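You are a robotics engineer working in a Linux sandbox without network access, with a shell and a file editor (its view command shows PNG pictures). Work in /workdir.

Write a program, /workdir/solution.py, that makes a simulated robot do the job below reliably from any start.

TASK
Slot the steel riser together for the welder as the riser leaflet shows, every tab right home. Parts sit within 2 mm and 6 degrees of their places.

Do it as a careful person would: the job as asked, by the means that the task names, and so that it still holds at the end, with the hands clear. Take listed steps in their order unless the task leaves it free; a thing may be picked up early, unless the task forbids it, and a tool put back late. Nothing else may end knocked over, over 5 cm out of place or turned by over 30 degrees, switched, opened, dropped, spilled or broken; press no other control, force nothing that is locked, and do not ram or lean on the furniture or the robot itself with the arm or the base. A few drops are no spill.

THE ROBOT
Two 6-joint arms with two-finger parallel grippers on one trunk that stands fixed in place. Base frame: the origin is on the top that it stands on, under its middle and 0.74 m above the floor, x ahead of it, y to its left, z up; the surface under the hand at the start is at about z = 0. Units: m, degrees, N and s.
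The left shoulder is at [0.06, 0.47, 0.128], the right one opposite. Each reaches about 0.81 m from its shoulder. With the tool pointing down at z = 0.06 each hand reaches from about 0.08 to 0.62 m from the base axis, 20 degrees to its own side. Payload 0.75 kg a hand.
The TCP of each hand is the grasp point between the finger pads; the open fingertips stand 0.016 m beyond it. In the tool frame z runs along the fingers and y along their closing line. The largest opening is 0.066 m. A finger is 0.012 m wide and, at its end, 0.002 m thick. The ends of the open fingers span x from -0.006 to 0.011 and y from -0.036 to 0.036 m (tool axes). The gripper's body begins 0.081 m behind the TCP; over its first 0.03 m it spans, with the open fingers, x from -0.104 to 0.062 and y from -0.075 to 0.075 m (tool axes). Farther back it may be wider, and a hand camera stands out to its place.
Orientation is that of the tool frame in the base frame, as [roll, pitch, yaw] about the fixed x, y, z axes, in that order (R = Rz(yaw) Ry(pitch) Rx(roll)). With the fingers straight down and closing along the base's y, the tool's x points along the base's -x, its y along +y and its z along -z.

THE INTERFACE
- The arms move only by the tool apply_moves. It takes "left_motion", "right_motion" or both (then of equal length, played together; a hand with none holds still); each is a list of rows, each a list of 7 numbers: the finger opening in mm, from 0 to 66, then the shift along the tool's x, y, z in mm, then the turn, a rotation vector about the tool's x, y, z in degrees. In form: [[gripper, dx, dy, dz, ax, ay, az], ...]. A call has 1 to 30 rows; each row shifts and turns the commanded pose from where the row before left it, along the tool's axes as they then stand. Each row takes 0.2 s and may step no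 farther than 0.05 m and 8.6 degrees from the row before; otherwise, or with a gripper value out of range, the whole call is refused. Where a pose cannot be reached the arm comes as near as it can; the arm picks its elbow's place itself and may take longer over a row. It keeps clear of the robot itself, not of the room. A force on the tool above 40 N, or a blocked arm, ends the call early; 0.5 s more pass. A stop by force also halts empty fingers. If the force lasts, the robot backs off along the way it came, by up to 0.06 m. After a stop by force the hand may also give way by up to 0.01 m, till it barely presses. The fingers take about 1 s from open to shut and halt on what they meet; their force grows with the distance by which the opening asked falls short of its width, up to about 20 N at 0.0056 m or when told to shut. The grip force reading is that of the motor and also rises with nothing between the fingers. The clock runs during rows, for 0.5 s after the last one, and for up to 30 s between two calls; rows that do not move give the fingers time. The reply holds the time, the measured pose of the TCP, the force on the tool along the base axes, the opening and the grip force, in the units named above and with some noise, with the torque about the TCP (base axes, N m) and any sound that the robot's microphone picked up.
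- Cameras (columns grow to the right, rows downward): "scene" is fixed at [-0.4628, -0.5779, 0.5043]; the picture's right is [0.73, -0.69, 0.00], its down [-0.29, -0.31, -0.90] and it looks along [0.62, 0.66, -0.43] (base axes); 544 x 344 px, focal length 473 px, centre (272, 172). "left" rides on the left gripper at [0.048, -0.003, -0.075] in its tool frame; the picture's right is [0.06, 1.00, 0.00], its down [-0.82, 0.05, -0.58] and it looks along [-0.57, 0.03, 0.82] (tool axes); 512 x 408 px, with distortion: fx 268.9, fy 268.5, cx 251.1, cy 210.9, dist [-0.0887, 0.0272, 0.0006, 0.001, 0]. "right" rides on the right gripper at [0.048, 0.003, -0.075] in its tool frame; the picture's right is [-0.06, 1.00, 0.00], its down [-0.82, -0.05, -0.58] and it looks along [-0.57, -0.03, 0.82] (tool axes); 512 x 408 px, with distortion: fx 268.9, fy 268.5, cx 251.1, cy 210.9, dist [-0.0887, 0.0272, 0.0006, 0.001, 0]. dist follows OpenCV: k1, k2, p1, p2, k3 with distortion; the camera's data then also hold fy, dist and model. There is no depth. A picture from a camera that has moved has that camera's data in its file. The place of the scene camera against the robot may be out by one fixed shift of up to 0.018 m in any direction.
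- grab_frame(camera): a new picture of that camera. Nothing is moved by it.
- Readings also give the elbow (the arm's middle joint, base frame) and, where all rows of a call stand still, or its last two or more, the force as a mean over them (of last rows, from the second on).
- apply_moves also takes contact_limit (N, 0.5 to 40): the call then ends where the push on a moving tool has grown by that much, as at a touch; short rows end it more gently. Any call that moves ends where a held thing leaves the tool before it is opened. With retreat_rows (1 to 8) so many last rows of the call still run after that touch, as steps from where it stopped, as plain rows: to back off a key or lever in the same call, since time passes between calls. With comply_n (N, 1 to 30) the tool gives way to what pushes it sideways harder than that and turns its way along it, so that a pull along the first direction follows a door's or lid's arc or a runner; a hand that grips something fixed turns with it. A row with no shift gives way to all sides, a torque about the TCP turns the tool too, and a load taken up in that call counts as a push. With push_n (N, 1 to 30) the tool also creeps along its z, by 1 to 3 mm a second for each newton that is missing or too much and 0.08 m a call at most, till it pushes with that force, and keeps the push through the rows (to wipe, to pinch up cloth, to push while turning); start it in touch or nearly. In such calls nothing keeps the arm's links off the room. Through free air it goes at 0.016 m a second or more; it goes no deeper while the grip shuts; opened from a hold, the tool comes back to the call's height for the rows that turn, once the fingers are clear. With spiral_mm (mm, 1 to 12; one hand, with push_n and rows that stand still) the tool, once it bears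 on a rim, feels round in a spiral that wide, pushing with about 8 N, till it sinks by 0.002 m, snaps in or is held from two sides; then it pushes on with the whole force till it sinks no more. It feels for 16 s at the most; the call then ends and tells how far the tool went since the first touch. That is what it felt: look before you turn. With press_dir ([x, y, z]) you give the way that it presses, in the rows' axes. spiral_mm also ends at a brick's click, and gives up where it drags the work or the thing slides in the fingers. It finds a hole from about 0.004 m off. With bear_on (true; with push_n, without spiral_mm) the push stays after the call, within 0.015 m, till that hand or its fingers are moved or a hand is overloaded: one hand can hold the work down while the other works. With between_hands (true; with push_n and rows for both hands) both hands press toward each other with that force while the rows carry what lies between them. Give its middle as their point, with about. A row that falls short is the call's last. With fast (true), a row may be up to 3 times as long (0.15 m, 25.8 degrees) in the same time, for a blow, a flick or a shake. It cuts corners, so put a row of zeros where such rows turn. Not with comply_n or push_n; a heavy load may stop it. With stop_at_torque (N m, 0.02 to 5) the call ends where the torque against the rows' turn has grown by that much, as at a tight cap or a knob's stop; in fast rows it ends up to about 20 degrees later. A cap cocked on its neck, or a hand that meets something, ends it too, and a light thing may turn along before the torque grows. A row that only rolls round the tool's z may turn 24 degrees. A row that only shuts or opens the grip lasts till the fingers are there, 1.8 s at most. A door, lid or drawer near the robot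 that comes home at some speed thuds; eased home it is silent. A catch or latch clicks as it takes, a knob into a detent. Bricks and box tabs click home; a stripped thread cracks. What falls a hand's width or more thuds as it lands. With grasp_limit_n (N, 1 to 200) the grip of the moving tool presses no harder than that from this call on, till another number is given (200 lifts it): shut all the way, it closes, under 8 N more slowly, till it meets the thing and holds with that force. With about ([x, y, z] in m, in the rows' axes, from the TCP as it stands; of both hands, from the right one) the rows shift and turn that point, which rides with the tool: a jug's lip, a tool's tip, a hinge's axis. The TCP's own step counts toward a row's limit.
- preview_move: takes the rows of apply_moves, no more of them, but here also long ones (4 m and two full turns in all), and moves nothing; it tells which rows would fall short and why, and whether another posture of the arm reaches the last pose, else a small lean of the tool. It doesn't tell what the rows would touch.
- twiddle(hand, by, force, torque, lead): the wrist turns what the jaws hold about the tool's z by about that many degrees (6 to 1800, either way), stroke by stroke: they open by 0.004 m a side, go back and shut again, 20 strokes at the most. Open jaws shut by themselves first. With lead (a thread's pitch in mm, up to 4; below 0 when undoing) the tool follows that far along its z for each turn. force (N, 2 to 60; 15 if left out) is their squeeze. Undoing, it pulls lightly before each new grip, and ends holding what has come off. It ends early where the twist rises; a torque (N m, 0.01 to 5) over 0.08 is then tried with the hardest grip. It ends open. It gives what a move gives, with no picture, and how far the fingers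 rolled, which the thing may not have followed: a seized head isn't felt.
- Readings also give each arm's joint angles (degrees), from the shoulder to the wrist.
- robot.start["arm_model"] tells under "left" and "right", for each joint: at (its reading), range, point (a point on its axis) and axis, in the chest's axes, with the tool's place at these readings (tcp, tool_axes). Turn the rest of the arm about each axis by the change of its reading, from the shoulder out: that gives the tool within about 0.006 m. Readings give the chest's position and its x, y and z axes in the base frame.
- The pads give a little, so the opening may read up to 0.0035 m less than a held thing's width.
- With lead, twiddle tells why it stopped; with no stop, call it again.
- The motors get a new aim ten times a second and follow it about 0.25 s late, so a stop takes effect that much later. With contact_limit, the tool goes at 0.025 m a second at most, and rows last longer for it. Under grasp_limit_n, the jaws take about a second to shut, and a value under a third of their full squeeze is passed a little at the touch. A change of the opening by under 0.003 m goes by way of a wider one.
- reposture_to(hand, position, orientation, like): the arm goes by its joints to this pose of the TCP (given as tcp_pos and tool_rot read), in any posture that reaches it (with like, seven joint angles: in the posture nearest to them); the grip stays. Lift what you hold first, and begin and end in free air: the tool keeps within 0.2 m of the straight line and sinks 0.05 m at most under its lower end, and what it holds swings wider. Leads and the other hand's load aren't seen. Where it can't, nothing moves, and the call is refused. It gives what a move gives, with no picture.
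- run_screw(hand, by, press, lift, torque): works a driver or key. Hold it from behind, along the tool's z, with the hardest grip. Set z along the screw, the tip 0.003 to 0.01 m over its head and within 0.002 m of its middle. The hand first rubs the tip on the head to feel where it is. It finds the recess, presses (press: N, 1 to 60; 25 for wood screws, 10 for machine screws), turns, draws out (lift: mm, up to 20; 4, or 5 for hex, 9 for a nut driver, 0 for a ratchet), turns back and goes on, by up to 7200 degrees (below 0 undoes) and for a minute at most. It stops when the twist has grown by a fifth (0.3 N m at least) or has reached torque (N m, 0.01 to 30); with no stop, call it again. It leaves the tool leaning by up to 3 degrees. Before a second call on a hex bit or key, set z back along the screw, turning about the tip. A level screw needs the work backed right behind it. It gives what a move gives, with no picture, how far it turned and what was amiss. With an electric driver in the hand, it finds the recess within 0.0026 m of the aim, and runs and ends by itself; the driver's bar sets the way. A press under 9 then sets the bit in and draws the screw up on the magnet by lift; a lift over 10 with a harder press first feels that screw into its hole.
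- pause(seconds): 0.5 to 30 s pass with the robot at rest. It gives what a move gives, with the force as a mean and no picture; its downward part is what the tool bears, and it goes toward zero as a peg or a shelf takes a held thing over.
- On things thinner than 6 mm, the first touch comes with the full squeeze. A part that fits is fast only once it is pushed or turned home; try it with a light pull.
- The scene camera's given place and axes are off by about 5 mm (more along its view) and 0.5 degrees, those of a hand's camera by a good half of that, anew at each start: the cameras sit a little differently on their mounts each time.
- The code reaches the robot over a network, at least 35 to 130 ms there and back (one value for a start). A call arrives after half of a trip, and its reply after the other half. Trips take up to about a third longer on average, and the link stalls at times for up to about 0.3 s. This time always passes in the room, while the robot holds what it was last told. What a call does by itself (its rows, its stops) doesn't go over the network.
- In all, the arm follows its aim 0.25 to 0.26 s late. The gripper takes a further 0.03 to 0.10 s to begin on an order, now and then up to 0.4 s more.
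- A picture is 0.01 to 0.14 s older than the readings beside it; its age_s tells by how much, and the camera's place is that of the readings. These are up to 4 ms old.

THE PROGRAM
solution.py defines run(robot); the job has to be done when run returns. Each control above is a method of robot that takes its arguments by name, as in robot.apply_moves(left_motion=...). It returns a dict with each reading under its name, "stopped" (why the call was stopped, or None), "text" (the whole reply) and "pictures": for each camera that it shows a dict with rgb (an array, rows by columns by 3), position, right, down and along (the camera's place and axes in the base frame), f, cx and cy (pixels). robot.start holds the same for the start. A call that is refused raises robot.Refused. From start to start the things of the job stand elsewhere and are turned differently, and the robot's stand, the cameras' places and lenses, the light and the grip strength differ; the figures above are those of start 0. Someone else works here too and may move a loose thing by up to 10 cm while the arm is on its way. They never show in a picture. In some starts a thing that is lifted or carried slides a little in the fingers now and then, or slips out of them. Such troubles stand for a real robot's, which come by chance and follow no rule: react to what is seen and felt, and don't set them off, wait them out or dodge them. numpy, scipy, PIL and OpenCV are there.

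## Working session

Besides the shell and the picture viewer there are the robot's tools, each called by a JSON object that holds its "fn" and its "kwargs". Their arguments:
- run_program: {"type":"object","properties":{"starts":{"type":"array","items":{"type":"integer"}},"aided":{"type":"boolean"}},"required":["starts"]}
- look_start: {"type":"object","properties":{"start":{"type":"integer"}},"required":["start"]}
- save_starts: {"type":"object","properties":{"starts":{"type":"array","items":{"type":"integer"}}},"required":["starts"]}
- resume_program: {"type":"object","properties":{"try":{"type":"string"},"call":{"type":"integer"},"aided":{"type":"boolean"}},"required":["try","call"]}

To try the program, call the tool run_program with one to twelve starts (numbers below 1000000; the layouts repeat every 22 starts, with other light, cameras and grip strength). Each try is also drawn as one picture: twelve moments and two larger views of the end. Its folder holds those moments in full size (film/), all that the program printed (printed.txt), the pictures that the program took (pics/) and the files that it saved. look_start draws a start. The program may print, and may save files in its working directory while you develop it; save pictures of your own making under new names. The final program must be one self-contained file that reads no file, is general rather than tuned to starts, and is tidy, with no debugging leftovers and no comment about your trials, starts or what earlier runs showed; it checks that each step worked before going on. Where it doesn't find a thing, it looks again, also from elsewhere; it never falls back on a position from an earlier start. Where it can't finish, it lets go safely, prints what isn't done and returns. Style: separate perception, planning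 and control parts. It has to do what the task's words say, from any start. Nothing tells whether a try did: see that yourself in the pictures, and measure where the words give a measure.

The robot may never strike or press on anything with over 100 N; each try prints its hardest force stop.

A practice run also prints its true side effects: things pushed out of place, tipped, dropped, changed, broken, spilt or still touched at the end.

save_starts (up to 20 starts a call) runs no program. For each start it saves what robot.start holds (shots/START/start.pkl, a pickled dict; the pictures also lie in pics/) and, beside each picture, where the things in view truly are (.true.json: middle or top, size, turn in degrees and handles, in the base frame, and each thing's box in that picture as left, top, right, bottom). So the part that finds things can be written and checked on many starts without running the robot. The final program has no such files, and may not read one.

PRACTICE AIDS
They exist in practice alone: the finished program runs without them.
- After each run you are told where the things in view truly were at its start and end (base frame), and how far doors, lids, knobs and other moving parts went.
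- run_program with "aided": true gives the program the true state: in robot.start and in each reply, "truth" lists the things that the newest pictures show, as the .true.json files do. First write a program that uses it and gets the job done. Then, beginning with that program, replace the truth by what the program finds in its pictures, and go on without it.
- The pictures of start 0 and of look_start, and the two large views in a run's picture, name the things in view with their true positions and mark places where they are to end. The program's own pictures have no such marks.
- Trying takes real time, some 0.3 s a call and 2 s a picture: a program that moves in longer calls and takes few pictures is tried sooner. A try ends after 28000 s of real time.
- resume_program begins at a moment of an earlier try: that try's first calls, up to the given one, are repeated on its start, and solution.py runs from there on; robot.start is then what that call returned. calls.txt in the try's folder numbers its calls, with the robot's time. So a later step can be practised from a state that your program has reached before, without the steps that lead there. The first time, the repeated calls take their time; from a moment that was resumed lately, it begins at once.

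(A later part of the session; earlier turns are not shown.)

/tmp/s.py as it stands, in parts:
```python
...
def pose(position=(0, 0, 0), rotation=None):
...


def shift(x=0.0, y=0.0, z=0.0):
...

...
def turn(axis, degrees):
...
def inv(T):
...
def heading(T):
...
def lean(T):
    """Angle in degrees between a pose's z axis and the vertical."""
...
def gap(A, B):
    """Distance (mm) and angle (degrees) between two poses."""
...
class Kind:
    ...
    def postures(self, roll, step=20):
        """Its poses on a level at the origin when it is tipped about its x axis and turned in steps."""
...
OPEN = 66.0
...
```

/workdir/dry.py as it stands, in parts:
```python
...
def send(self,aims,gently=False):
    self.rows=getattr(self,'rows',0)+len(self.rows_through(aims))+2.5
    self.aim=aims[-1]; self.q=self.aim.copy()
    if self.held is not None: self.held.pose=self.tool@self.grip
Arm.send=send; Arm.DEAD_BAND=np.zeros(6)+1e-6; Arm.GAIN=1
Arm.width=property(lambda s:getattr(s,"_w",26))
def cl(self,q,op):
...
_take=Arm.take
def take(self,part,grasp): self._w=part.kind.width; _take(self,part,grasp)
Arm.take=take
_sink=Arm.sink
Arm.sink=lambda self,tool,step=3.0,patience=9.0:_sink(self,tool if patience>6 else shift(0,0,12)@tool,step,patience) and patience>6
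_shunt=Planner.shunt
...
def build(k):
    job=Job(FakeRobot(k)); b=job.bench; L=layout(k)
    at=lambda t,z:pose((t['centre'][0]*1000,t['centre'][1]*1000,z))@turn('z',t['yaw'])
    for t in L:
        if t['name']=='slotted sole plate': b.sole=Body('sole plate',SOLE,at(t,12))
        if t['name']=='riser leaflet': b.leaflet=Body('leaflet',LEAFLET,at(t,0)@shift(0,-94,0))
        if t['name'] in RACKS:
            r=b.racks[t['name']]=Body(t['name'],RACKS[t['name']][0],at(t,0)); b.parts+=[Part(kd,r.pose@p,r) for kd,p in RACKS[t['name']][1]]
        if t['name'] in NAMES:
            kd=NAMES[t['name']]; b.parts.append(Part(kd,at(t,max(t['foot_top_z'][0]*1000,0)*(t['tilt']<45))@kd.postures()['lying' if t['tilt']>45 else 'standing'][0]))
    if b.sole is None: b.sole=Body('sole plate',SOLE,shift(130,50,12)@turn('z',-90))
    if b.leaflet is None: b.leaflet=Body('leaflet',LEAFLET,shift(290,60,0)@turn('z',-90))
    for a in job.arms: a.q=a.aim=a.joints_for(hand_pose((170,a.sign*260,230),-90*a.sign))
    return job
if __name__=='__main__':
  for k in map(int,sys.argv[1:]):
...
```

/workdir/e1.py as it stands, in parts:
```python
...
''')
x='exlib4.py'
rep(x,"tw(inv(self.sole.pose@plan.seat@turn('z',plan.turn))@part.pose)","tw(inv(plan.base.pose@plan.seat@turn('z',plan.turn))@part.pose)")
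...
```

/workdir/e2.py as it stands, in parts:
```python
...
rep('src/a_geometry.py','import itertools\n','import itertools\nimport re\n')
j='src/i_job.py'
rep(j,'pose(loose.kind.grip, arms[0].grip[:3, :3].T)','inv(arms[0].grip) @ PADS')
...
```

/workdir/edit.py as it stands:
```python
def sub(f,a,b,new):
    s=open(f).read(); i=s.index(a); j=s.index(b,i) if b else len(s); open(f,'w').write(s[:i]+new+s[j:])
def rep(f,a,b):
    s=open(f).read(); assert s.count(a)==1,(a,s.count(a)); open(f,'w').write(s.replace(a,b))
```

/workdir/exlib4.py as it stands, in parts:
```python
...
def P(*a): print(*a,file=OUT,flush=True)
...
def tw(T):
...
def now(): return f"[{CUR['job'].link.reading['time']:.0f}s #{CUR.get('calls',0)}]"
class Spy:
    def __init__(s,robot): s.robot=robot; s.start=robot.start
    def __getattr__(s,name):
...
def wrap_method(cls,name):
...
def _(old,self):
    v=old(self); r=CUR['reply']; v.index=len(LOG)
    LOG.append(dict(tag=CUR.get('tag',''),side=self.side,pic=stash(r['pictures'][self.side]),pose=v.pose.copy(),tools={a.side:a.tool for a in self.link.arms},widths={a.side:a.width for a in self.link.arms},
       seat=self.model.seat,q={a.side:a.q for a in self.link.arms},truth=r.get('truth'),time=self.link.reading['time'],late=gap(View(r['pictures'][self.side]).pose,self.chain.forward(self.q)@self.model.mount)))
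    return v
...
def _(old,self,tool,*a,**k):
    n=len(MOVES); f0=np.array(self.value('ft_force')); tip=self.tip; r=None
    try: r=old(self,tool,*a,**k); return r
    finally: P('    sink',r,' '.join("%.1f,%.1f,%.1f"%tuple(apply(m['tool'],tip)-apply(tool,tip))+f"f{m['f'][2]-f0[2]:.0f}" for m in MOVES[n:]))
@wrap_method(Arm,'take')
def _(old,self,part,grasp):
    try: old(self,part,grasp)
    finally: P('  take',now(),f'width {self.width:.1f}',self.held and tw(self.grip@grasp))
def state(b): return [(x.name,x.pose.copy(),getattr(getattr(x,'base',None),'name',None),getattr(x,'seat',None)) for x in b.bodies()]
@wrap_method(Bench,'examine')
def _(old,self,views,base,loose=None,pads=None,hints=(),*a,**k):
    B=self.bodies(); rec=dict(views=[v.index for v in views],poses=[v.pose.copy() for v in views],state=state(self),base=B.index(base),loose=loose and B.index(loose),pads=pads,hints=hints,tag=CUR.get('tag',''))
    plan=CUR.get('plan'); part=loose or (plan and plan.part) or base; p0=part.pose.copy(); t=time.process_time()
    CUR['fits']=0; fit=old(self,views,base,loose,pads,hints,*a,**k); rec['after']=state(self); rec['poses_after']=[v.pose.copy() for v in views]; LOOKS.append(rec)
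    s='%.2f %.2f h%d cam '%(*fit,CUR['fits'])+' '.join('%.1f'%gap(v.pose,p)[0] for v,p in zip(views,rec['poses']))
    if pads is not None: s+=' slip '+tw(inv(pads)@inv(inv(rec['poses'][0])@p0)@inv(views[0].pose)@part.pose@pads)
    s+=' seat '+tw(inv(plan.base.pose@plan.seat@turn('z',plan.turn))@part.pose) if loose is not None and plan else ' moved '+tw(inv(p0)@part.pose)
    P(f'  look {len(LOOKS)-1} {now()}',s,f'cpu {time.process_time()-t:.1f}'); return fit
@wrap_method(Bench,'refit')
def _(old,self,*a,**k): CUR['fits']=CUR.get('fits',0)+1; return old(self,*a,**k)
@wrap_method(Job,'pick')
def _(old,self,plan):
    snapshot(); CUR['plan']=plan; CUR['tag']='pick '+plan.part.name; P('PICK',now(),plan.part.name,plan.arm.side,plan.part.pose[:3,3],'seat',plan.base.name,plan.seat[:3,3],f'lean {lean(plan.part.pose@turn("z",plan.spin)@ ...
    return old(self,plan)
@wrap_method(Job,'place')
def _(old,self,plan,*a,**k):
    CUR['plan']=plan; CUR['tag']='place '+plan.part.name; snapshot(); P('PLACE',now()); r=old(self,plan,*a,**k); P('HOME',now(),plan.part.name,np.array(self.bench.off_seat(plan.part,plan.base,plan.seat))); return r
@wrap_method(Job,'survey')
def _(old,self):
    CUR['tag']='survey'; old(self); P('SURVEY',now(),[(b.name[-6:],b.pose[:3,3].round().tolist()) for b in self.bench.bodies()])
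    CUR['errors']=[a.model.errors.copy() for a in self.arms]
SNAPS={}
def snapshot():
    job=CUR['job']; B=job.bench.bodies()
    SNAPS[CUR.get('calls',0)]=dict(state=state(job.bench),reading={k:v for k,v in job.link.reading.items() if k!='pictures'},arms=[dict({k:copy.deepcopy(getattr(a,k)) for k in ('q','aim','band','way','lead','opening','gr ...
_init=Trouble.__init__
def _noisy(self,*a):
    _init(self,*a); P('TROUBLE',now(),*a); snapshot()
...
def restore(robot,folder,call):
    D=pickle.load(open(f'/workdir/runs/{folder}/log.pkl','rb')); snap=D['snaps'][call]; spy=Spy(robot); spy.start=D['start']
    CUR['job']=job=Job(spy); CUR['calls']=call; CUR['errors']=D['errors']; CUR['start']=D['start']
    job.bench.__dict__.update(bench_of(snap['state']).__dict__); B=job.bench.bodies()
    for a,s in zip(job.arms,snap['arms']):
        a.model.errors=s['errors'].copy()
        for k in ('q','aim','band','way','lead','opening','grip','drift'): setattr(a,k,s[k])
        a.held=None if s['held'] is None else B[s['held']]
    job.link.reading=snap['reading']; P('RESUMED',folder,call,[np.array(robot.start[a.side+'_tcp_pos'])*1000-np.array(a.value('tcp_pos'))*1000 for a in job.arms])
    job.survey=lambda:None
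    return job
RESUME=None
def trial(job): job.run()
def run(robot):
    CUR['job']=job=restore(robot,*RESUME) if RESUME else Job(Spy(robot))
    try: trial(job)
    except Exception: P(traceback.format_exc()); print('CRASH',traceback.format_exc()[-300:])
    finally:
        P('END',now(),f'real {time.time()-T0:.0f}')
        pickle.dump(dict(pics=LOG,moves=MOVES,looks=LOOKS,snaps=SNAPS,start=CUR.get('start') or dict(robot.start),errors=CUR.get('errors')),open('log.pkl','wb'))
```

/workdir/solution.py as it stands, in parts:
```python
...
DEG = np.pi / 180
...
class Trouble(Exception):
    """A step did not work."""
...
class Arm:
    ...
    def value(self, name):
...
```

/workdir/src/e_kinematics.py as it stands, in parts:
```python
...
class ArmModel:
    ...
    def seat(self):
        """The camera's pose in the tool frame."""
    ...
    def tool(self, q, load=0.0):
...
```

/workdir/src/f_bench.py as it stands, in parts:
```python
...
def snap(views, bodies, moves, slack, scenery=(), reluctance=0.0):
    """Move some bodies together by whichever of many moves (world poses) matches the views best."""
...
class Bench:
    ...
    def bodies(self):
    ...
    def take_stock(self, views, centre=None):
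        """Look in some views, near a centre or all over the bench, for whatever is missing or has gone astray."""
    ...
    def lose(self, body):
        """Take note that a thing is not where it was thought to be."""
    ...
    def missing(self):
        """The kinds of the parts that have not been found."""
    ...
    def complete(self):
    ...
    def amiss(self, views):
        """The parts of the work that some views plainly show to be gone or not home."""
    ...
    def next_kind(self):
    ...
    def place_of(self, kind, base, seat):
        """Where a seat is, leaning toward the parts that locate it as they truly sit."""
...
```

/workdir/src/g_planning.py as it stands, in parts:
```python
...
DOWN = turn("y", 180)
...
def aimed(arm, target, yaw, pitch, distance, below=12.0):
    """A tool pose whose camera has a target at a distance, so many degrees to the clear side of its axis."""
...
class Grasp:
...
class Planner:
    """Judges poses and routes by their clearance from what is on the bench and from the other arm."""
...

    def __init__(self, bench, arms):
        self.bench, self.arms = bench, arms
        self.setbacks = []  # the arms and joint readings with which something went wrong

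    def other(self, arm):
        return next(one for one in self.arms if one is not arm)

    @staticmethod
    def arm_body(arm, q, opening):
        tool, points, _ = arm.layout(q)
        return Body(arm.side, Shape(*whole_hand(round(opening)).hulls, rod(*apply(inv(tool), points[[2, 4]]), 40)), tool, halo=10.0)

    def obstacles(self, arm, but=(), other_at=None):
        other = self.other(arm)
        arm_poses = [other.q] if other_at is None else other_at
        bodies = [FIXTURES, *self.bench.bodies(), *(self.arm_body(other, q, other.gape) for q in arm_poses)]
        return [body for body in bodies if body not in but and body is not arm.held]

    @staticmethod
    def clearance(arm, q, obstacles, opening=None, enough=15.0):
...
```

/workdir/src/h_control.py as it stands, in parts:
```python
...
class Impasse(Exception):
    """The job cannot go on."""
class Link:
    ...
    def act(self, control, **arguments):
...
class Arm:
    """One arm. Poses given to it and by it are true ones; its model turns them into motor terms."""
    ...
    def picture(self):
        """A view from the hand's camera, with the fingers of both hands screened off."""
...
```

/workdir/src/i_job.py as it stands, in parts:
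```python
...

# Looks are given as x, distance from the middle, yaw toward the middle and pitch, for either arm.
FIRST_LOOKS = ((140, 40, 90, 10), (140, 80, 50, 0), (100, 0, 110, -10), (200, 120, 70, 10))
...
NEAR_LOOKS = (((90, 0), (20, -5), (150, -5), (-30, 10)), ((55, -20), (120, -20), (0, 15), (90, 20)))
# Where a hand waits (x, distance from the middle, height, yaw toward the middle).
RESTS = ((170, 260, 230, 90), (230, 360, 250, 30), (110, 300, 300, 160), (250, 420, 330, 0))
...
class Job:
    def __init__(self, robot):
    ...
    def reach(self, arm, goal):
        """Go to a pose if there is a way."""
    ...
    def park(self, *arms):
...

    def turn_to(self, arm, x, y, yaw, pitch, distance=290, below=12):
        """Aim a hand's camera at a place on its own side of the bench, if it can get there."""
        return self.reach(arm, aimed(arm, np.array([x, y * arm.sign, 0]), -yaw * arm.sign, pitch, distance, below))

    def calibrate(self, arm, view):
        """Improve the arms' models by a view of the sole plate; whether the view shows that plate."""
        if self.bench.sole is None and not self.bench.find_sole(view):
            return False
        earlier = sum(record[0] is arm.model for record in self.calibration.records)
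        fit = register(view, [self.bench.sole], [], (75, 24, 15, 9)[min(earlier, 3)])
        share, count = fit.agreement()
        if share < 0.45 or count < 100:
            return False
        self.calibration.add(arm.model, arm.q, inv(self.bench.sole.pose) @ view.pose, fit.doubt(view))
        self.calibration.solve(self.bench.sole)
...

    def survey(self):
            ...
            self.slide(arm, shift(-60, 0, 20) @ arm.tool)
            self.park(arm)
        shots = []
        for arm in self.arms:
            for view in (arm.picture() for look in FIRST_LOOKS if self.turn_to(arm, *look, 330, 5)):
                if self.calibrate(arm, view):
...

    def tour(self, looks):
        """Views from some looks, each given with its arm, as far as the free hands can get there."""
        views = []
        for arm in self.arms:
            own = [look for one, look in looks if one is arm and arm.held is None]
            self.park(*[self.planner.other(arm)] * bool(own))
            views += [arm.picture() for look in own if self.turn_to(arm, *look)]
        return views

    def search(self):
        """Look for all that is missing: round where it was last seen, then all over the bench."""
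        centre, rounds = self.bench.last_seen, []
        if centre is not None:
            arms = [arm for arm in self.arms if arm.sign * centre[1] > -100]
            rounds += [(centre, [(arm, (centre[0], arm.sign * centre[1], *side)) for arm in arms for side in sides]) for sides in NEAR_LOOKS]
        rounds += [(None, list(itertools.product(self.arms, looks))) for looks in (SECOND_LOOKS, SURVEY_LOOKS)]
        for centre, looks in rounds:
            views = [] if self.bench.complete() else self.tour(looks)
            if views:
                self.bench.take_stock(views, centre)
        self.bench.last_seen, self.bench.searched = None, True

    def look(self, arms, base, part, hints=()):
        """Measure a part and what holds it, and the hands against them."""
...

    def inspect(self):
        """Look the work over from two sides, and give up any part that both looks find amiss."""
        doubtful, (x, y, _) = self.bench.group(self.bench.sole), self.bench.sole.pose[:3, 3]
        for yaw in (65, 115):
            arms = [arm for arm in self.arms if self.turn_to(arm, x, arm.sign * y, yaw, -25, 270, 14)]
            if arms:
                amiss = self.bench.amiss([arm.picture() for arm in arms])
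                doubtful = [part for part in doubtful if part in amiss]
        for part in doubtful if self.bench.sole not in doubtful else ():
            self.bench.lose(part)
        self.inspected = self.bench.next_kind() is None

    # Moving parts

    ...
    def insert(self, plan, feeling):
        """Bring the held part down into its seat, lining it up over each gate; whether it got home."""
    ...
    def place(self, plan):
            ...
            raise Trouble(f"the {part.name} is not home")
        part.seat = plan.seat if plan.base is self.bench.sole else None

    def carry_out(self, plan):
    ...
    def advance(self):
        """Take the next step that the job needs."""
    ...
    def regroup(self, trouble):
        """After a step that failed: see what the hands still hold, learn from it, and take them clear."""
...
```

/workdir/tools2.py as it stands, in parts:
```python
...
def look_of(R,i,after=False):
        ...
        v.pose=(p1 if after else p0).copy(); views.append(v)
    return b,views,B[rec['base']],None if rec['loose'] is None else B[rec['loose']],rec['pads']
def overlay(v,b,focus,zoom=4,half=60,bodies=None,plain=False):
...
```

```bash
cd /workdir && cat > /tmp/p.py <<'EOF'
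import sys; sys.path.insert(0,'/workdir')
from edit import *
f='src/i_job.py'
sub(f,'    def turn_to(self','    def calibrate(self','''    def turn_to(self, arm, x, y, yaw, pitch, distance=290, below=12):
        """Aim a hand's camera at a place on the bench, if it can get there."""
        return self.reach(arm, aimed(arm, np.array([x, y * arm.sign, 0]), -yaw * arm.sign, pitch, distance, below))

    def views_from(self, arm, looks):
        for look in looks:
            if self.turn_to(arm, *look):
                yield arm.picture()

''')
sub(f,'''            for view in (arm.picture() for look in FIRST_LOOKS''','''            self.park(arm)
        for arm, q, view in shots''','''            first = next((view for view in self.views_from(arm, FIRST_LOOKS) if self.calibrate(arm, view)), None)
            if first is None:
                raise Impasse(f"the {arm.side} hand's camera does not find the sole plate")
            shots.append((arm, arm.q, first))
            for view in self.views_from(arm, self.looks_at(arm, self.bench.sole.pose[:3, 3], CALIBRATION_LOOKS)):
                self.calibrate(arm, view)
            for view in self.views_from(arm, SURVEY_LOOKS):
                self.calibrate(arm, view)
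                shots.append((arm, arm.q, view))
''')
rep(f,'''    def views_from(self, arm, looks):''','''    @staticmethod
    def looks_at(arm, point, sides):
        return [(point[0], point[1] * arm.sign, *side) for side in sides]

    def views_from(self, arm, looks):''')
sub(f,'    def tour(self','    def look(self','''    def tour(self, looks):
        """Views from some looks for each arm, as far as the free hands can get there."""
        views = []
        for arm, own in zip(self.arms, looks):
            if own and arm.held is None:
                self.park(self.planner.other(arm))
                views += self.views_from(arm, own)
        return views

    def search(self):
        """Look for all that is missing: round where it was last seen, then all over the bench."""
        centre, rounds = self.bench.last_seen, [(None, [looks] * 2) for looks in (SECOND_LOOKS, SURVEY_LOOKS)]
        if centre is not None:
            rounds[:0] = [(centre, [self.looks_at(arm, centre, sides) * int(arm.sign * centre[1] > -100) for arm in self.arms]) for sides in NEAR_LOOKS]
        for centre, looks in rounds:
            views = [] if self.bench.complete() else self.tour(looks)
            if views:
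                self.bench.take_stock(views, centre)
        self.bench.last_seen, self.bench.searched = None, True

''')
sub(f,'    def inspect(self','    # Moving parts','''    def inspect(self):
        """Look the work over twice with both hands, and count as lost any part that is amiss both times."""
        findings = []
        for side in LAST_LOOKS:
            arms = [arm for arm in self.arms if self.turn_to(arm, *self.looks_at(arm, self.bench.sole.pose[:3, 3], [side])[0])]
            findings.append(self.bench.amiss([arm.picture() for arm in arms]) if arms else [])
        for part in findings[0]:
            if part in findings[1]:
                self.bench.lose(part)
        self.inspected = self.bench.next_kind() is None

''')
sub(f,'# Looks are given','# Where a hand waits','''# A look is a place (x, distance from the middle toward the arm's own side), a yaw toward the middle and a pitch;
# then, if not the usual ones, the camera's distance and the degrees by which the place is off its axis.
FIRST_LOOKS = ((140, 40, 90, 10, 330, 5), (140, 80, 50, 0, 330, 5), (100, 0, 110, -10, 330, 5), (200, 120, 70, 10, 330, 5))
SURVEY_LOOKS = ((150, 250, 90, 5), (230, 160, 20, 0), (230, 310, 20, 0), (60, 290, 90, 5), (40, 160, 110, 0))
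SECOND_LOOKS = ((130, 60, 60, -5), (130, 230, 20, -10), (270, 220, 70, 0), (170, 330, -20, 0), (20, 210, 150, -10))
# Looks without their place: at the bare sole plate, at where something was last seen (two rounds), at the finished work.
CALIBRATION_LOOKS = ((90, 5, 200, 5), (90, -25, 220, 10), (30, 0, 210, 15), (150, 0, 210, 15))
NEAR_LOOKS = (((90, 0), (20, -5), (150, -5), (-30, 10)), ((55, -20), (120, -20), (0, 15), (90, 20)))
LAST_LOOKS = ((65, -35, 280, 8), (115, -35, 280, 8))
''')
rep(f,'''        part.seat = plan.seat if plan.base is self.bench.sole else None
''','''        if plan.base is self.bench.sole:
            part.seat = plan.seat
            self.planner.setbacks.clear()
''')

f='exlib4.py'
rep(f,"    def __init__(s,robot): s.robot=robot; s.start=robot.start","    def __init__(s,robot): s.robot=robot; s.start=robot.start; s.Refused=robot.Refused")
rep(f,"self.held and tw(self.grip@grasp))","self.held and tw(self.grip@grasp.tool))")
sub(f,"@wrap_method(Bench,'examine')","@wrap_method(Bench,'refit')",'''@wrap_method(Bench,'examine')
def _(old,self,views,base,part,pads=None,hints=(),*a,**k):
    B=self.bodies(); rec=dict(views=[v.index for v in views],poses=[v.pose.copy() for v in views],state=state(self),base=B.index(base),loose=B.index(part),pads=pads,hints=hints,tag=CUR.get('tag',''))
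    plan=CUR.get('plan'); p0=part.pose.copy(); t=time.process_time()
    CUR['fits']=0; fit=old(self,views,base,part,pads,hints,*a,**k); rec['after']=state(self); rec['poses_after']=[v.pose.copy() for v in views]; LOOKS.append(rec)
    s='%.2f %.2f h%d cam '%(*fit,CUR['fits'])+' '.join('%.1f'%gap(v.pose,p)[0] for v,p in zip(views,rec['poses']))
    if pads is not None: s+=' slip '+tw(inv(pads)@inv(inv(rec['poses'][0])@p0)@inv(views[0].pose)@part.pose@pads)
    s+=' seat '+tw(inv(plan.base.pose@plan.seat@turn('z',plan.turn))@part.pose) if len(views)>1 and plan and part is plan.part else ' moved '+tw(inv(p0)@part.pose)
    P(f'  look {len(LOOKS)-1} {now()}',s,f'cpu {time.process_time()-t:.1f}'); return fit
STOCKS=[]
@wrap_method(Bench,'take_stock')
def _(old,self,views,centre=None):
    B=self.bodies(); t=time.process_time(); STOCKS.append(dict(views=[v.index for v in views],poses=[v.pose.copy() for v in views],state=state(self),centre=centre,astray=[b.name for b in self.astray]))
    old(self,views,centre); STOCKS[-1]['after']=state(self)
    P('STOCK',len(STOCKS)-1,now(),len(views),'views',centre,'found',[(b.name[-6:],b.pose[:3,3].round().tolist(),round(lean(b.pose)),getattr(b,'seat',None) is not None) for b in self.bodies() if b not in B],'missing',[k.name for k in self.missing()],f'cpu {time.process_time()-t:.0f}')
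@wrap_method(Bench,'amiss')
def _(old,self,views):
    r=old(self,views); P('AMISS',now(),len(views),[p.name for p in r]); return r
@wrap_method(Job,'search')
def _(old,self): CUR['tag']='search'; snapshot(); return old(self)
@wrap_method(Job,'inspect')
def _(old,self): CUR['tag']='inspect'; snapshot(); return old(self)
@wrap_method(Job,'set_down')
def _(old,self,plan): CUR['plan']=plan; CUR['tag']='set down'; snapshot(); P('SETDOWN',now(),plan.seat[:3,3],lean(plan.seat)); return old(self,plan)
@wrap_method(Arm,'feel')
def _(old,self): old(self); P('FEEL',now(),[l for l in CUR['reply']['text'].split('\\n') if ':' not in l[:26]])
''')
rep(f,"plan.grasp@DOWN):.0f} price","plan.grasp.tool@DOWN):.0f} width {plan.grasp.width} price")
rep(f,"old(self); P('SURVEY',now(),[(b.name[-6:],b.pose[:3,3].round().tolist()) for b in self.bench.bodies()])","old(self)")
rep(f,"for k in ('q','aim','band','way','lead','opening','grip','drift')},held","for k in ('q','aim','band','way','lead','opening','grip','drift','fumbles','unstrained')},grasp=a.grasp and dataclasses.asdict(a.grasp),held")
rep(f,"SNAPS[CUR.get('calls',0)]=dict(state=state(job.bench),","SNAPS[CUR.get('calls',0)]=dict(state=state(job.bench),last_seen=job.bench.last_seen,")
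rep(f,"""        a.held=None if s['held'] is None else B[s['held']]
""","""        a.held=None if s['held'] is None else B[s['held']]
        a.fumbles=s.get('fumbles',0); a.unstrained=s.get('unstrained')
        a.grasp=Grasp(**s['grasp']) if s.get('grasp') else a.held and Grasp(inv(a.grip),a.held.kind.width,min(a.held.kind.width+11,OPEN),0)
    job.bench.last_seen=snap.get('last_seen')
""")
rep(f,"job.survey=lambda:None","job.surveyed=True")
rep(f,"looks=LOOKS,","looks=LOOKS,stocks=STOCKS,")
rep(f,"""    try: trial(job)
""","""    try: trial(job)
    except Impasse as e: P('IMPASSE',e)
""")
rep(f,"    finally: P('    sink',r,","    finally: P('    sink',self.unstrained is not None,")
rep('tools2.py',"return b,views,B[rec['base']],None if rec['loose'] is None else B[rec['loose']],rec['pads']","return b,views,B[rec['base']],B[rec['base'] if rec['loose'] is None else rec['loose']],rec['pads']")

f='dry.py'
rep(f,"self._w=part.kind.width; _take","self._w=grasp.width; _take")
rep(f,"    if self.held is not None: self.held.pose=self.tool@self.grip\n","    if self.held is not None: self.held.pose=self.tool@self.grip\n    return True\n")
rep(f,"_sink(self,tool if patience>6 else shift(0,0,12)@tool,step,patience) and patience>6","_sink(self,tool if patience>8 else shift(0,0,8)@tool,step,patience)")
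rep(f,"at(t,max(t['foot_top_z'][0]*1000,0)*(t['tilt']<45))@kd.postures()['lying' if t['tilt']>45 else 'standing'][0]","at(t,max(t['foot_top_z'][0]*1000,0)*(t['tilt']<45))@kd.postures(90 if t['tilt']>45 else 0)[0]")
sub(f,"if __name__","",'''FakeRobot.Refused=KeyError
if __name__=='__main__':
  for k in map(int,sys.argv[1:]):
    job=build(k); t=time.time(); s=f'{k}:'
    nt=Planner.next_step; po=Planner.posts
    def spy(self,kind):
        global s
        p=nt(self,kind)
        if p:
            p.arm._w=kind.width; T=self.bench.place_of(kind,p.base,p.seat)@turn('z',p.turn)@p.grasp.tool@DOWN
            s+=f" {kind.name.split()[-1][:4]}{p.arm.side[0].upper()}{heading(T):.0f}/{lean(T):.0f}${p.price:.0f}"
        return p
    def spy2(self,plan,m):
        global s
        r=po(self,plan,m); s+=f"[{len(r)}]" if r else '[none]'; return r
    Planner.next_step=spy; Planner.posts=spy2
    job.surveyed=True; job.bench.searched=True
    try:
        for _ in range(14):
            if job.bench.next_kind(): job.advance()
    except (Trouble,Impasse) as e: s+=f' !{e}! '
    s+=' last '+str([[int(job.turn_to(a,*job.looks_at(a,job.bench.sole.pose[:3,3],[side])[0])) for a in job.arms] for side in LAST_LOOKS])
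    Arm.picture=lambda self:1
    s+=' second '+str(len(job.tour([SECOND_LOOKS]*2)))
    Planner.next_step=nt; Planner.posts=po
    print(s,f'cpu {time.time()-t:.0f} sim {sum(a.rows for a in job.arms)*0.2:.0f}',flush=True)
''')
EOF
python /tmp/p.py; (python dry.py 0 7 11 > /tmp/d1.txt 2>&1 &  python dry.py 20 16 21 > /tmp/d2.txt 2>&1; wait); cat /tmp/d1.txt /tmp/d2.txt
```

```text
0: bushR75/0$8[16] !the short bush is not home!  last [[1, 1], [1, 1]] second 10 cpu 11 sim 85
7: bushR75/0$9[13] !the short bush is not home!  last [[1, 1], [1, 1]] second 10 cpu 11 sim 87
11: bushR75/0$8[17] !the short bush is not home!  last [[1, 1], [1, 1]] second 10 cpu 11 sim 86
20: bushR75/0$8[20] !the short bush is not home!  last [[1, 1], [1, 1]] second 10 cpu 9 sim 86
16: bushR90/0$9[18] !the short bush is not home!  last [[1, 1], [1, 1]] second 10 cpu 12 sim 96
21: bushR75/0$8[17] !the short bush is not home!  last [[1, 1], [1, 1]] second 10 cpu 16 sim 86
```

```bash
cd /workdir && python - <<'EOF'
from edit import *
rep('dry.py',"_sink(self,tool if patience>8 else shift(0,0,8)@tool,step,patience)","_sink(self,(shift(0,0,1.5)@tool if step==2.6 else tool) if patience>8 else shift(0,0,8)@tool,step,patience)")
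EOF
(python dry.py 0 7 11 > /tmp/d1.txt 2>&1 &  python dry.py 20 16 21 > /tmp/d2.txt 2>&1; wait); cat /tmp/d1.txt /tmp/d2.txt
```

```text
0: bushR75/0$8[16] bushR90/20$16[29] gussR0/0$5[22] gussR0/0$7[28] platL-90/0$11[16] platL-90/0$11[13] webL0/0$12[20] webL0/0$12[26] platR90/0$8[30] bossR75/0$9[28] piloR90/0$13[37] last [[0, 1], [1, 1]] second 10 cpu 56 sim 442
7: bushR75/0$9[13] bushR90/20$16[25] gussR0/0$5[19] gussR0/0$7[27] platL-90/0$10[12] platL-90/0$10[9] webL0/0$12[17] webL0/0$12[25] platR90/0$8[22] bossR-45/48$24[87] piloR-60/20$27[66] last [[1, 1], [1, 1]] second 10 cpu 55 sim 461
11: bushR75/0$8[17] bushR90/20$16[28] gussR0/0$5[22] gussR0/0$7[28] platL-90/0$10[17] platL-90/0$10[14] webL0/0$12[21] webL0/0$12[27] platR90/0$8[28] bossR135/60$27[89] piloR90/0$13[36] last [[0, 1], [1, 1]] second 10 cpu 48 sim 454
20: bushR75/0$8[20] bushR90/20$16[33] gussR0/0$5[25] gussR0/0$7[31] platL-90/0$11[15] platL-90/0$11[12] webL0/0$12[20] webL0/0$12[24] platR90/0$8[32] bossR75/0$9[30] piloR90/48$22[98] last [[1, 1], [1, 1]] second 10 cpu 49 sim 458
16: bushR90/0$9[18] bushL-75/0$12[8] gussR0/0$5[22] gussR0/0$7[30] platL-90/0$11[16] platL-90/0$16[13] webL0/0$12[20] webL0/0$12[26] platR90/0$8[29] bossR75/0$9[26] piloR75/0$12[36] last [[0, 1], [1, 1]] second 10 cpu 50 sim 434
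21: bushR75/0$8[17] bushL-45/20$15[19] gussR0/0$5[18] gussR0/0$7[27] platL-90/0$11[16] platL-90/0$17[10] webL0/0$12[26] webL0/0$12[20] platR90/0$8[26] bossR90/0$9[24] piloR75/0$12[32] last [[0, 1], [1, 1]] second 10 cpu 57 sim 434
```

```bash
cd /workdir && grep -E '^(TROUBLE|STOP)' runs/026_start16/ex.txt runs/026_start1/ex.txt runs/026_start7/ex.txt | cut -c1-400; cat > t2.py <<'EOF'

RESUME=('026_start16',561)
def trial(job):
    def show(tag): P(tag,[((a.aim-a.q)/DEG).round(2).tolist() for a in job.arms],[a.value('tcp_pos') for a in job.arms],[a.width for a in job.arms])
    show('start')
    job.link.act('pause',seconds=1); show('paused')
    for a in job.arms:
        job.link.act('apply_moves',**{a.motion:[[a.opening,0,0,0,0,0,0]]*3}); show('zero '+a.side)
    job.regroup(Trouble('resumed')); show('regrouped')
    job.run()
EOF
cat src/*.py exlib4.py t2.py > solution.py
```

```text
runs/026_start16/ex.txt:STOP [595s #561] apply_moves stopped in row 2 (right hand): the held thing left the tool; the commanded pose is now the measured one ["left joints allow a turn about the tool's z of: [250.0, -90.0]", 'stopped in row 2 (right hand): the held thing left the tool; the commanded pose is now the measured one']
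runs/026_start16/ex.txt:TROUBLE [596s #561] the left arm was stopped: stopped in row 2 (right hand): the held thing left the tool; the commanded pose is now the measured one
runs/026_start1/ex.txt:TROUBLE [431s #427] the cross web left the fingers
runs/026_start7/ex.txt:STOP [612s #587] apply_moves None ["right hand out of reach, approached as far as the arm can: row 1 (row 1: the arm would meet the robot's body; short by 0.003 m and 0.0 degrees)", "right joints allow a turn about the tool's z of: [0.0, -10.0]"]
runs/026_start7/ex.txt:TROUBLE [613s #587] the right arm was stopped: out of reach
```

{"fn": "resume_program", "kwargs": {"try": "026_start16", "call": 561, "aided": true}}

```text
start 16: the program ran to its end; ended at 815 s after 185 calls; force stops 0; side effects: none; picture: runs/029_start16/film.png
truly, at the start (base frame, m): cheek plate middle [0.128, 0.356, 0.045], turned 5.0 degrees; cross web middle [0.137, 0.264, 0.04], turned 5.0 degrees; tabbed gusset middle [0.132, -0.113, 0.034], turned 0.0 degrees; short bush middle [0.252, -0.049, 0.011], turned -93.0 degrees; cheek plate middle [0.133, 0.31, 0.045], turned 5.0 degrees; cross web middle [0.141, 0.219, 0.04], turned 5.0 degrees; tabbed gusset middle [0.132, -0.159, 0.034], turned 0.0 degrees; short bush middle [-0.006, -0.134, 0.011], turned 11.0 degrees; slotted top plate middle [0.196, -0.159, 0.021], turned -90.0 degrees; tall boss middle [0.261, -0.36, 0.014], turned -169.0 degrees; brass pilot middle [0.116, -0.293, 0.02], turned 26.0 degrees; riser leaflet middle [0.405, 0.046, 0.133], turned -96.0 degrees; slotted sole plate middle [0.13, 0.05, 0.006], turned -90.0 degrees; bush rack middle [0.13, -0.175, 0.009], turned -90.0 degrees; plate rack middle [0.135, 0.287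, 0.008], turned -85.0 degrees; blue heel post middle [0.328, -0.438, 0.027], turned -90.0 degrees
truly, at the end (base frame, m): cheek plate middle [0.113, 0.05, 0.041], turned -90.0 degrees; cross web middle [0.13, 0.02, 0.036], turned 0.0 degrees; tabbed gusset middle [0.094, 0.05, 0.03], turned -180.0 degrees; short bush middle [0.13, 0.124, 0.013], turned -102.0 degrees; cheek plate middle [0.147, 0.05, 0.041], turned -90.0 degrees; cross web middle [0.13, 0.08, 0.036], turned 0.0 degrees; tabbed gusset middle [0.166, 0.05, 0.03], turned 0.0 degrees; short bush middle [0.13, -0.024, 0.013], turned -19.0 degrees; slotted top plate middle [0.13, 0.05, 0.076], turned -90.0 degrees; tall boss middle [0.13, 0.05, 0.086], turned -105.0 degrees; brass pilot middle [0.13, 0.05, 0.109], turned 43.0 degrees; plate rack middle [0.134, 0.29, 0.008], turned -85.0 degrees; bush rack middle [0.13, -0.175, 0.009], turned -90.0 degrees; black rest button middle [0.274, -0.438, 0.023], turned -90.0 degrees; blue heel post middle [0.328, -0.438, 0.027], turned -90.0 degrees; slotted sole plate middle [0.13, 0.05, 0.006], turned -90.0 degrees
All parts of the riser are home.
```

```bash
cd /workdir && cut -c1-330 runs/029_start16/ex.txt | head -70; grep -E '^(HOME|TROUBLE|STOP|PICK|END|AMISS|STOCK)' runs/029_start16/ex.txt | cut -c1-250
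```

```text
RESUMED 026_start16 561 [array([-0.2, -0.3, -0.1]), array([-0.1, -0.1,  0.1])]
start [[0.0, 0.0, 0.0, 0.0, 0.0, 0.0], [-0.27, -0.75, -0.88, 0.48, 0.78, -0.9]] [[0.1299, 0.0781, 0.1329], [0.1947, -0.1523, 0.0703]] [65.9, 0.0]
paused [[-0.06, -0.13, 0.19, 0.04, 0.08, -0.08], [-0.29, -0.71, -0.94, 0.49, 0.84, -0.85]] [[0.1298, 0.0768, 0.133], [0.1946, -0.1524, 0.0703]] [65.9, 0.0]
zero left [[-0.07, -0.15, 0.25, 0.04, 0.08, -0.08], [-0.29, -0.68, -0.97, 0.49, 0.85, -0.85]] [[0.1298, 0.0765, 0.1332], [0.1945, -0.1525, 0.0703]] [65.9, 0.0]
zero right [[-0.07, -0.17, 0.3, 0.04, 0.05, -0.09], [-0.29, -0.69, -0.98, 0.49, 0.86, -0.85]] [[0.1298, 0.0763, 0.1333], [0.1945, -0.1525, 0.0702]] [65.9, 0.0]
TROUBLE [600s #564] resumed
    creep 1.2,-4.0,0.7/0.8 0.5,-1.9,-4.6/0.6 -0.0,0.6,-3.5/0.6
    creep -0.8,-1.9,-4.2/0.8 -0.2,-0.7,-3.1/0.3 0.2,0.1,-1.3/0.3
regrouped [[-0.11, -0.96, -0.28, 0.13, 1.04, -0.61], [-0.26, -1.31, -1.73, 0.3, 1.06, -0.55]] [[0.1297, 0.0779, 0.1801], [0.1934, -0.1531, 0.1168]] [65.9, 0.0]
STOCK 0 [625s #582] 4 views [ 194.8 -158.    59.6] found [(' plate', [193.0, -161.0, 20.0], 7, False)] missing [] cpu 9
PICK [625s #582] top plate right [ 193.2 -160.7   19.8] seat sole plate [ 0.  0. 60.] lean 7 width 56 price 6
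  look 0 [639s #584] 0.79 0.79 h1 cam 1.6 moved (0.0 0.2 -0.7 | -3.3 0.6 0.0) cpu 0.1
    creep 0.1,0.4,1.7/0.9 0.3,-0.3,2.8/0.4 1.9,0.2,1.8/0.3 0.2,0.1,2.5/0.2 -0.3,-0.4,-0.2/0.2
  look 1 [643s #590] 0.79 0.79 h1 cam 0.4 moved (0.4 0.6 -0.2 | -2.1 0.0 0.1) cpu 0.1
    creep -0.4,0.5,0.7/0.2 0.0,0.6,1.1/0.3 -0.0,-0.3,1.4/0.3 0.1,-0.4,-0.3/0.3
  take [648s #595] width 55.7 (-0.4 0.0 -0.3 | 0.0 -0.1 0.0)
    creep -0.0,-0.2,-0.4/0.1 0.3,0.4,-0.0/0.1 -0.1,0.3,-1.6/0.1
PLACE [651s #599]
  look 2 [662s #603] 0.83 0.81 h3 cam 0.5 0.9 slip (-0.4 0.3 -0.2 | 0.7 -0.2 -0.1) seat (-0.7 0.3 29.1 | -0.8 -0.1 0.9) cpu 2.2
    creep 1.9,-1.1,0.0/0.6
  look 3 [666s #606] 0.80 0.78 h1 cam 0.5 0.6 slip (-0.1 0.0 0.1 | 0.2 -0.1 0.0) seat (-0.7 -2.0 22.9 | -0.0 0.5 -0.3) cpu 0.7
    sink False -0.7,-1.6,6.2f-3 -0.8,-0.7,2.5f1 0.2,-0.8,2.1f1 -0.0,-0.8,0.9f-1
  look 4 [670s #612] 0.81 0.80 h2 cam 0.4 0.3 slip (0.1 -0.0 -0.2 | -0.0 0.0 0.0) seat (-1.3 0.2 13.4 | 0.0 0.4 0.2) cpu 1.3
    sink True 0.3,-0.8,13.1f2 0.2,-0.3,10.3f-1 0.6,1.0,9.2f6 0.1,0.6,6.1f0 -0.1,-0.1,3.6f-0 -0.1,0.2,3.5f1 0.0,0.6,3.1f-1 -0.1,0.2,2.8f2 0.0,0.1,1.8f6 0.0,0.1,1.8f6 0.0,0.4,1.7f8
  look 5 [680s #625] 0.80 0.77 h1 cam 0.3 0.6 slip (0.0 0.0 -0.1 | 0.1 0.6 0.0) seat (0.1 0.5 0.5 | -0.4 0.0 0.3) cpu 0.8
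    creep -0.1,1.4,6.8/0.4 -0.0,1.4,1.5/0.9 -0.4,-0.6,-2.2/0.2
  look 6 [686s #633] 0.80 0.77 h3 cam 0.5 0.3 seat (-0.2 0.5 0.3 | -0.6 -0.1 0.4) cpu 1.8
HOME [686s #633] top plate [0.6 0.3 0.7]
PICK [690s #635] tall boss right [ 260.  -360.8    9.6] seat sole plate [ 0.  0. 68.] lean 1 width 30 price 10
  look 7 [696s #637] 0.76 0.76 h1 cam 0.3 moved (-0.6 -0.2 -0.1 | 0.1 0.2 -3.3) cpu 0.1
    creep -0.1,0.8,1.5/0.2 -0.2,0.2,2.5/0.3 0.3,-0.2,1.8/0.2
  look 8 [698s #641] 0.77 0.77 h1 cam 0.3 moved (0.2 0.2 -0.1 | 0.3 0.3 -2.1) cpu 0.1
    creep -0.2,-0.1,0.6/0.4 0.7,0.1,0.5/0.3 0.2,0.1,0.8/0.2 -0.2,-0.1,0.7/0.2 0.2,0.1,0.9/0.2 -0.6,-0.3,0.6/0.2
  take [705s #648] width 28.8 (-0.7 0.0 0.6 | 0.0 0.1 0.0)
    creep 0.1,0.2,0.6/0.6 0.4,0.2,-0.6/0.5 -0.4,0.4,-0.9/0.6
PLACE [708s #652]
  look 9 [716s #656] 0.75 0.75 h3 cam 0.3 0.6 slip (-0.6 0.1 -0.3 | 0.2 -0.2 -0.0) seat (-0.6 -2.8 19.8 | 0.1 1.0 0.4) cpu 1.6
    creep 3.3,1.2,-4.5/0.3 0.6,0.7,-0.6/0.1
  look 10 [720s #660] 0.79 0.76 h2 cam 0.2 0.2 slip (-0.1 0.0 0.0 | 0.0 -0.1 -0.0) seat (0.4 -0.2 21.5 | -0.2 -0.2 0.1) cpu 1.3
    sink False 0.1,0.6,10.3f-2 -0.1,1.4,9.0f2 -0.6,0.1,2.4f2 -0.6,0.1,1.8f2 -0.3,-0.4,-0.7f0
  look 11 [725s #667] 0.78 0.76 h2 cam 0.1 0.2 slip (-0.0 0.0 0.1 | -0.1 0.1 -0.0) seat (-0.5 0.7 10.6 | -0.2 -0.2 0.1) cpu 1.3
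    sink True -0.1,0.2,12.3f2 0.6,0.2,10.0f4 0.0,0.5,7.5f3 -0.3,-0.1,6.5f-5 -0.2,-0.0,5.0f3 -0.5,0.3,3.3f4 -0.6,0.1,2.2f10 -0.5,0.1,2.3f14 -0.5,0.1,2.3f14
  look 12 [734s #678] 0.81 0.68 h2 cam 0.1 0.3 slip (0.0 0.0 -0.1 | -0.1 0.1 -0.0) seat (0.0 0.8 0.8 | 0.0 -0.3 0.2) cpu 1.4
    creep 0.2,0.4,1.6/0.3 0.0,-0.2,-0.7/0.3 -0.2,-0.5,-1.0/0.3
  look 13 [741s #686] 0.80 0.82 h3 cam 0.5 0.5 seat (-0.2 0.9 0.7 | -0.4 0.1 0.2) cpu 1.5
HOME [741s #686] tall boss [1.  0.7 0.4]
PICK [744s #688] brass pilot right [ 114.5 -294.3   11.5] seat sole plate [ 0.  0. 88.] lean 1 width 18 price 12
  look 14 [748s #690] 0.76 0.76 h1 cam 0.4 moved (0.3 -0.0 0.1 | 0.0 0.2 -0.0) cpu 0.1
    creep -0.9,-1.5,-1.7/0.4 -0.5,0.5,1.7/0.9 -0.8,0.4,1.4/0.5
  look 15 [751s #694] 0.73 0.73 h1 cam 0.4 moved (-0.6 0.3 0.2 | -0.2 0.4 -0.3) cpu 0.1
    creep 0.5,-0.2,0.8/0.3 0.5,0.1,0.7/0.5 0.5,0.7,1.0/0.6 -0.1,0.1,0.9/0.1 0.3,-0.8,0.8/0.2 -0.2,0.7,0.7/0.4 0.7,0.2,0.8/0.3
  take [758s #702] width 16.4 (0.4 0.0 0.8 | 0.0 -0.1 0.0)
    creep 0.1,0.1,0.8/0.3 -0.5,-0.3,-1.4/0.5 -0.9,-0.4,-0.4/0.6
PLACE [761s #706]
  look 16 [768s #710] 0.85 0.77 h3 cam 0.1 0.6 slip (-0.4 0.2 0.8 | -0.2 0.6 0.0) seat (-4.1 -4.5 30.7 | 0.3 1.4 -0.1) cpu 2.3
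    creep 0.2,0.7,-1.2/0.5
  look 17 [771s #713] 0.85 0.81 h3 cam 0.3 0.1 slip (0.1 0.0 -0.2 | -0.1 0.1 0.0) seat (0.3 0.8 23.7 | 0.1 0.6 -0.0) cpu 1.9
    sink False -0.7,0.3,0.3f-0
  look 18 [774s #716] 0.85 0.79 h2 cam 0.3 0.3 slip (0.0 -0.0 -0.1 | 0.1 0.0 -0.0) seat (0.1 0.7 14.9 | -0.0 0.6 -0.0) cpu 1.6
    sink True -0.2,0.0,14.5f-0 -0.1,0.1,14.5f-1 -0.0,0.3,11.7f-1 0.2,-0.3,8.6f-0 0.4,0.6,8.5f-0 0.1,-0.1,6.3f-1 -0.0,-0.1,4.7f-1 0.1,0.0,2.7f1 0.2,0.2,2.7f2 0.2,0.4,2.7f4 0.1,0.7,2.6f4
  look 19 [784s #729] 0.84 0.79 h3 cam 0.4 0.3 slip (-0.1 -0.1 -0.0 | 0.0 1.6 -0.0) seat (0.1 0.5 1.1 | -0.1 0.7 0.2) cpu 2.1
    creep 0.1,-0.0,-0.5/0.1 0.5,0.2,-1.1/0.1 -0.1,-0.2,-2.1/0.2
  look 20 [792s #737] 0.86 0.81 h3 cam 0.3 0.3 seat (-0.4 0.3 1.1 | -1.0 1.1 0.2) cpu 2.3
HOME [792s #737] brass pilot [0.5 1.1 1.4]
  look 21 [804s #740] 0.78 0.82 h1 cam 0.8 moved (0.5 0.6 0.1 | 0.0 0.1 0.2) cpu 0.4
AMISS [804s #740] 1 []
  look 22 [808s #744] 0.79 0.77 h1 cam 0.4 0.7 moved (-0.3 0.2 -0.1 | -0.1 -0.0 -0.1) cpu 0.6
AMISS [808s #744] 2 []
END [814s #746] real 609
TROUBLE [600s #564] resumed
STOCK 0 [625s #582] 4 views [ 194.8 -158.    59.6] found [(' plate', [193.0, -161.0, 20.0], 7, False)] missing [] cpu 9
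PICK [625s #582] top plate right [ 193.2 -160.7   19.8] seat sole plate [ 0.  0. 60.] lean 7 width 56 price 6
HOME [686s #633] top plate [0.6 0.3 0.7]
PICK [690s #635] tall boss right [ 260.  -360.8    9.6] seat sole plate [ 0.  0. 68.] lean 1 width 30 price 10
HOME [741s #686] tall boss [1.  0.7 0.4]
PICK [744s #688] brass pilot right [ 114.5 -294.3   11.5] seat sole plate [ 0.  0. 88.] lean 1 width 18 price 12
HOME [792s #737] brass pilot [0.5 1.1 1.4]
AMISS [804s #740] 1 []
AMISS [808s #744] 2 []
END [814s #746] real 609
```

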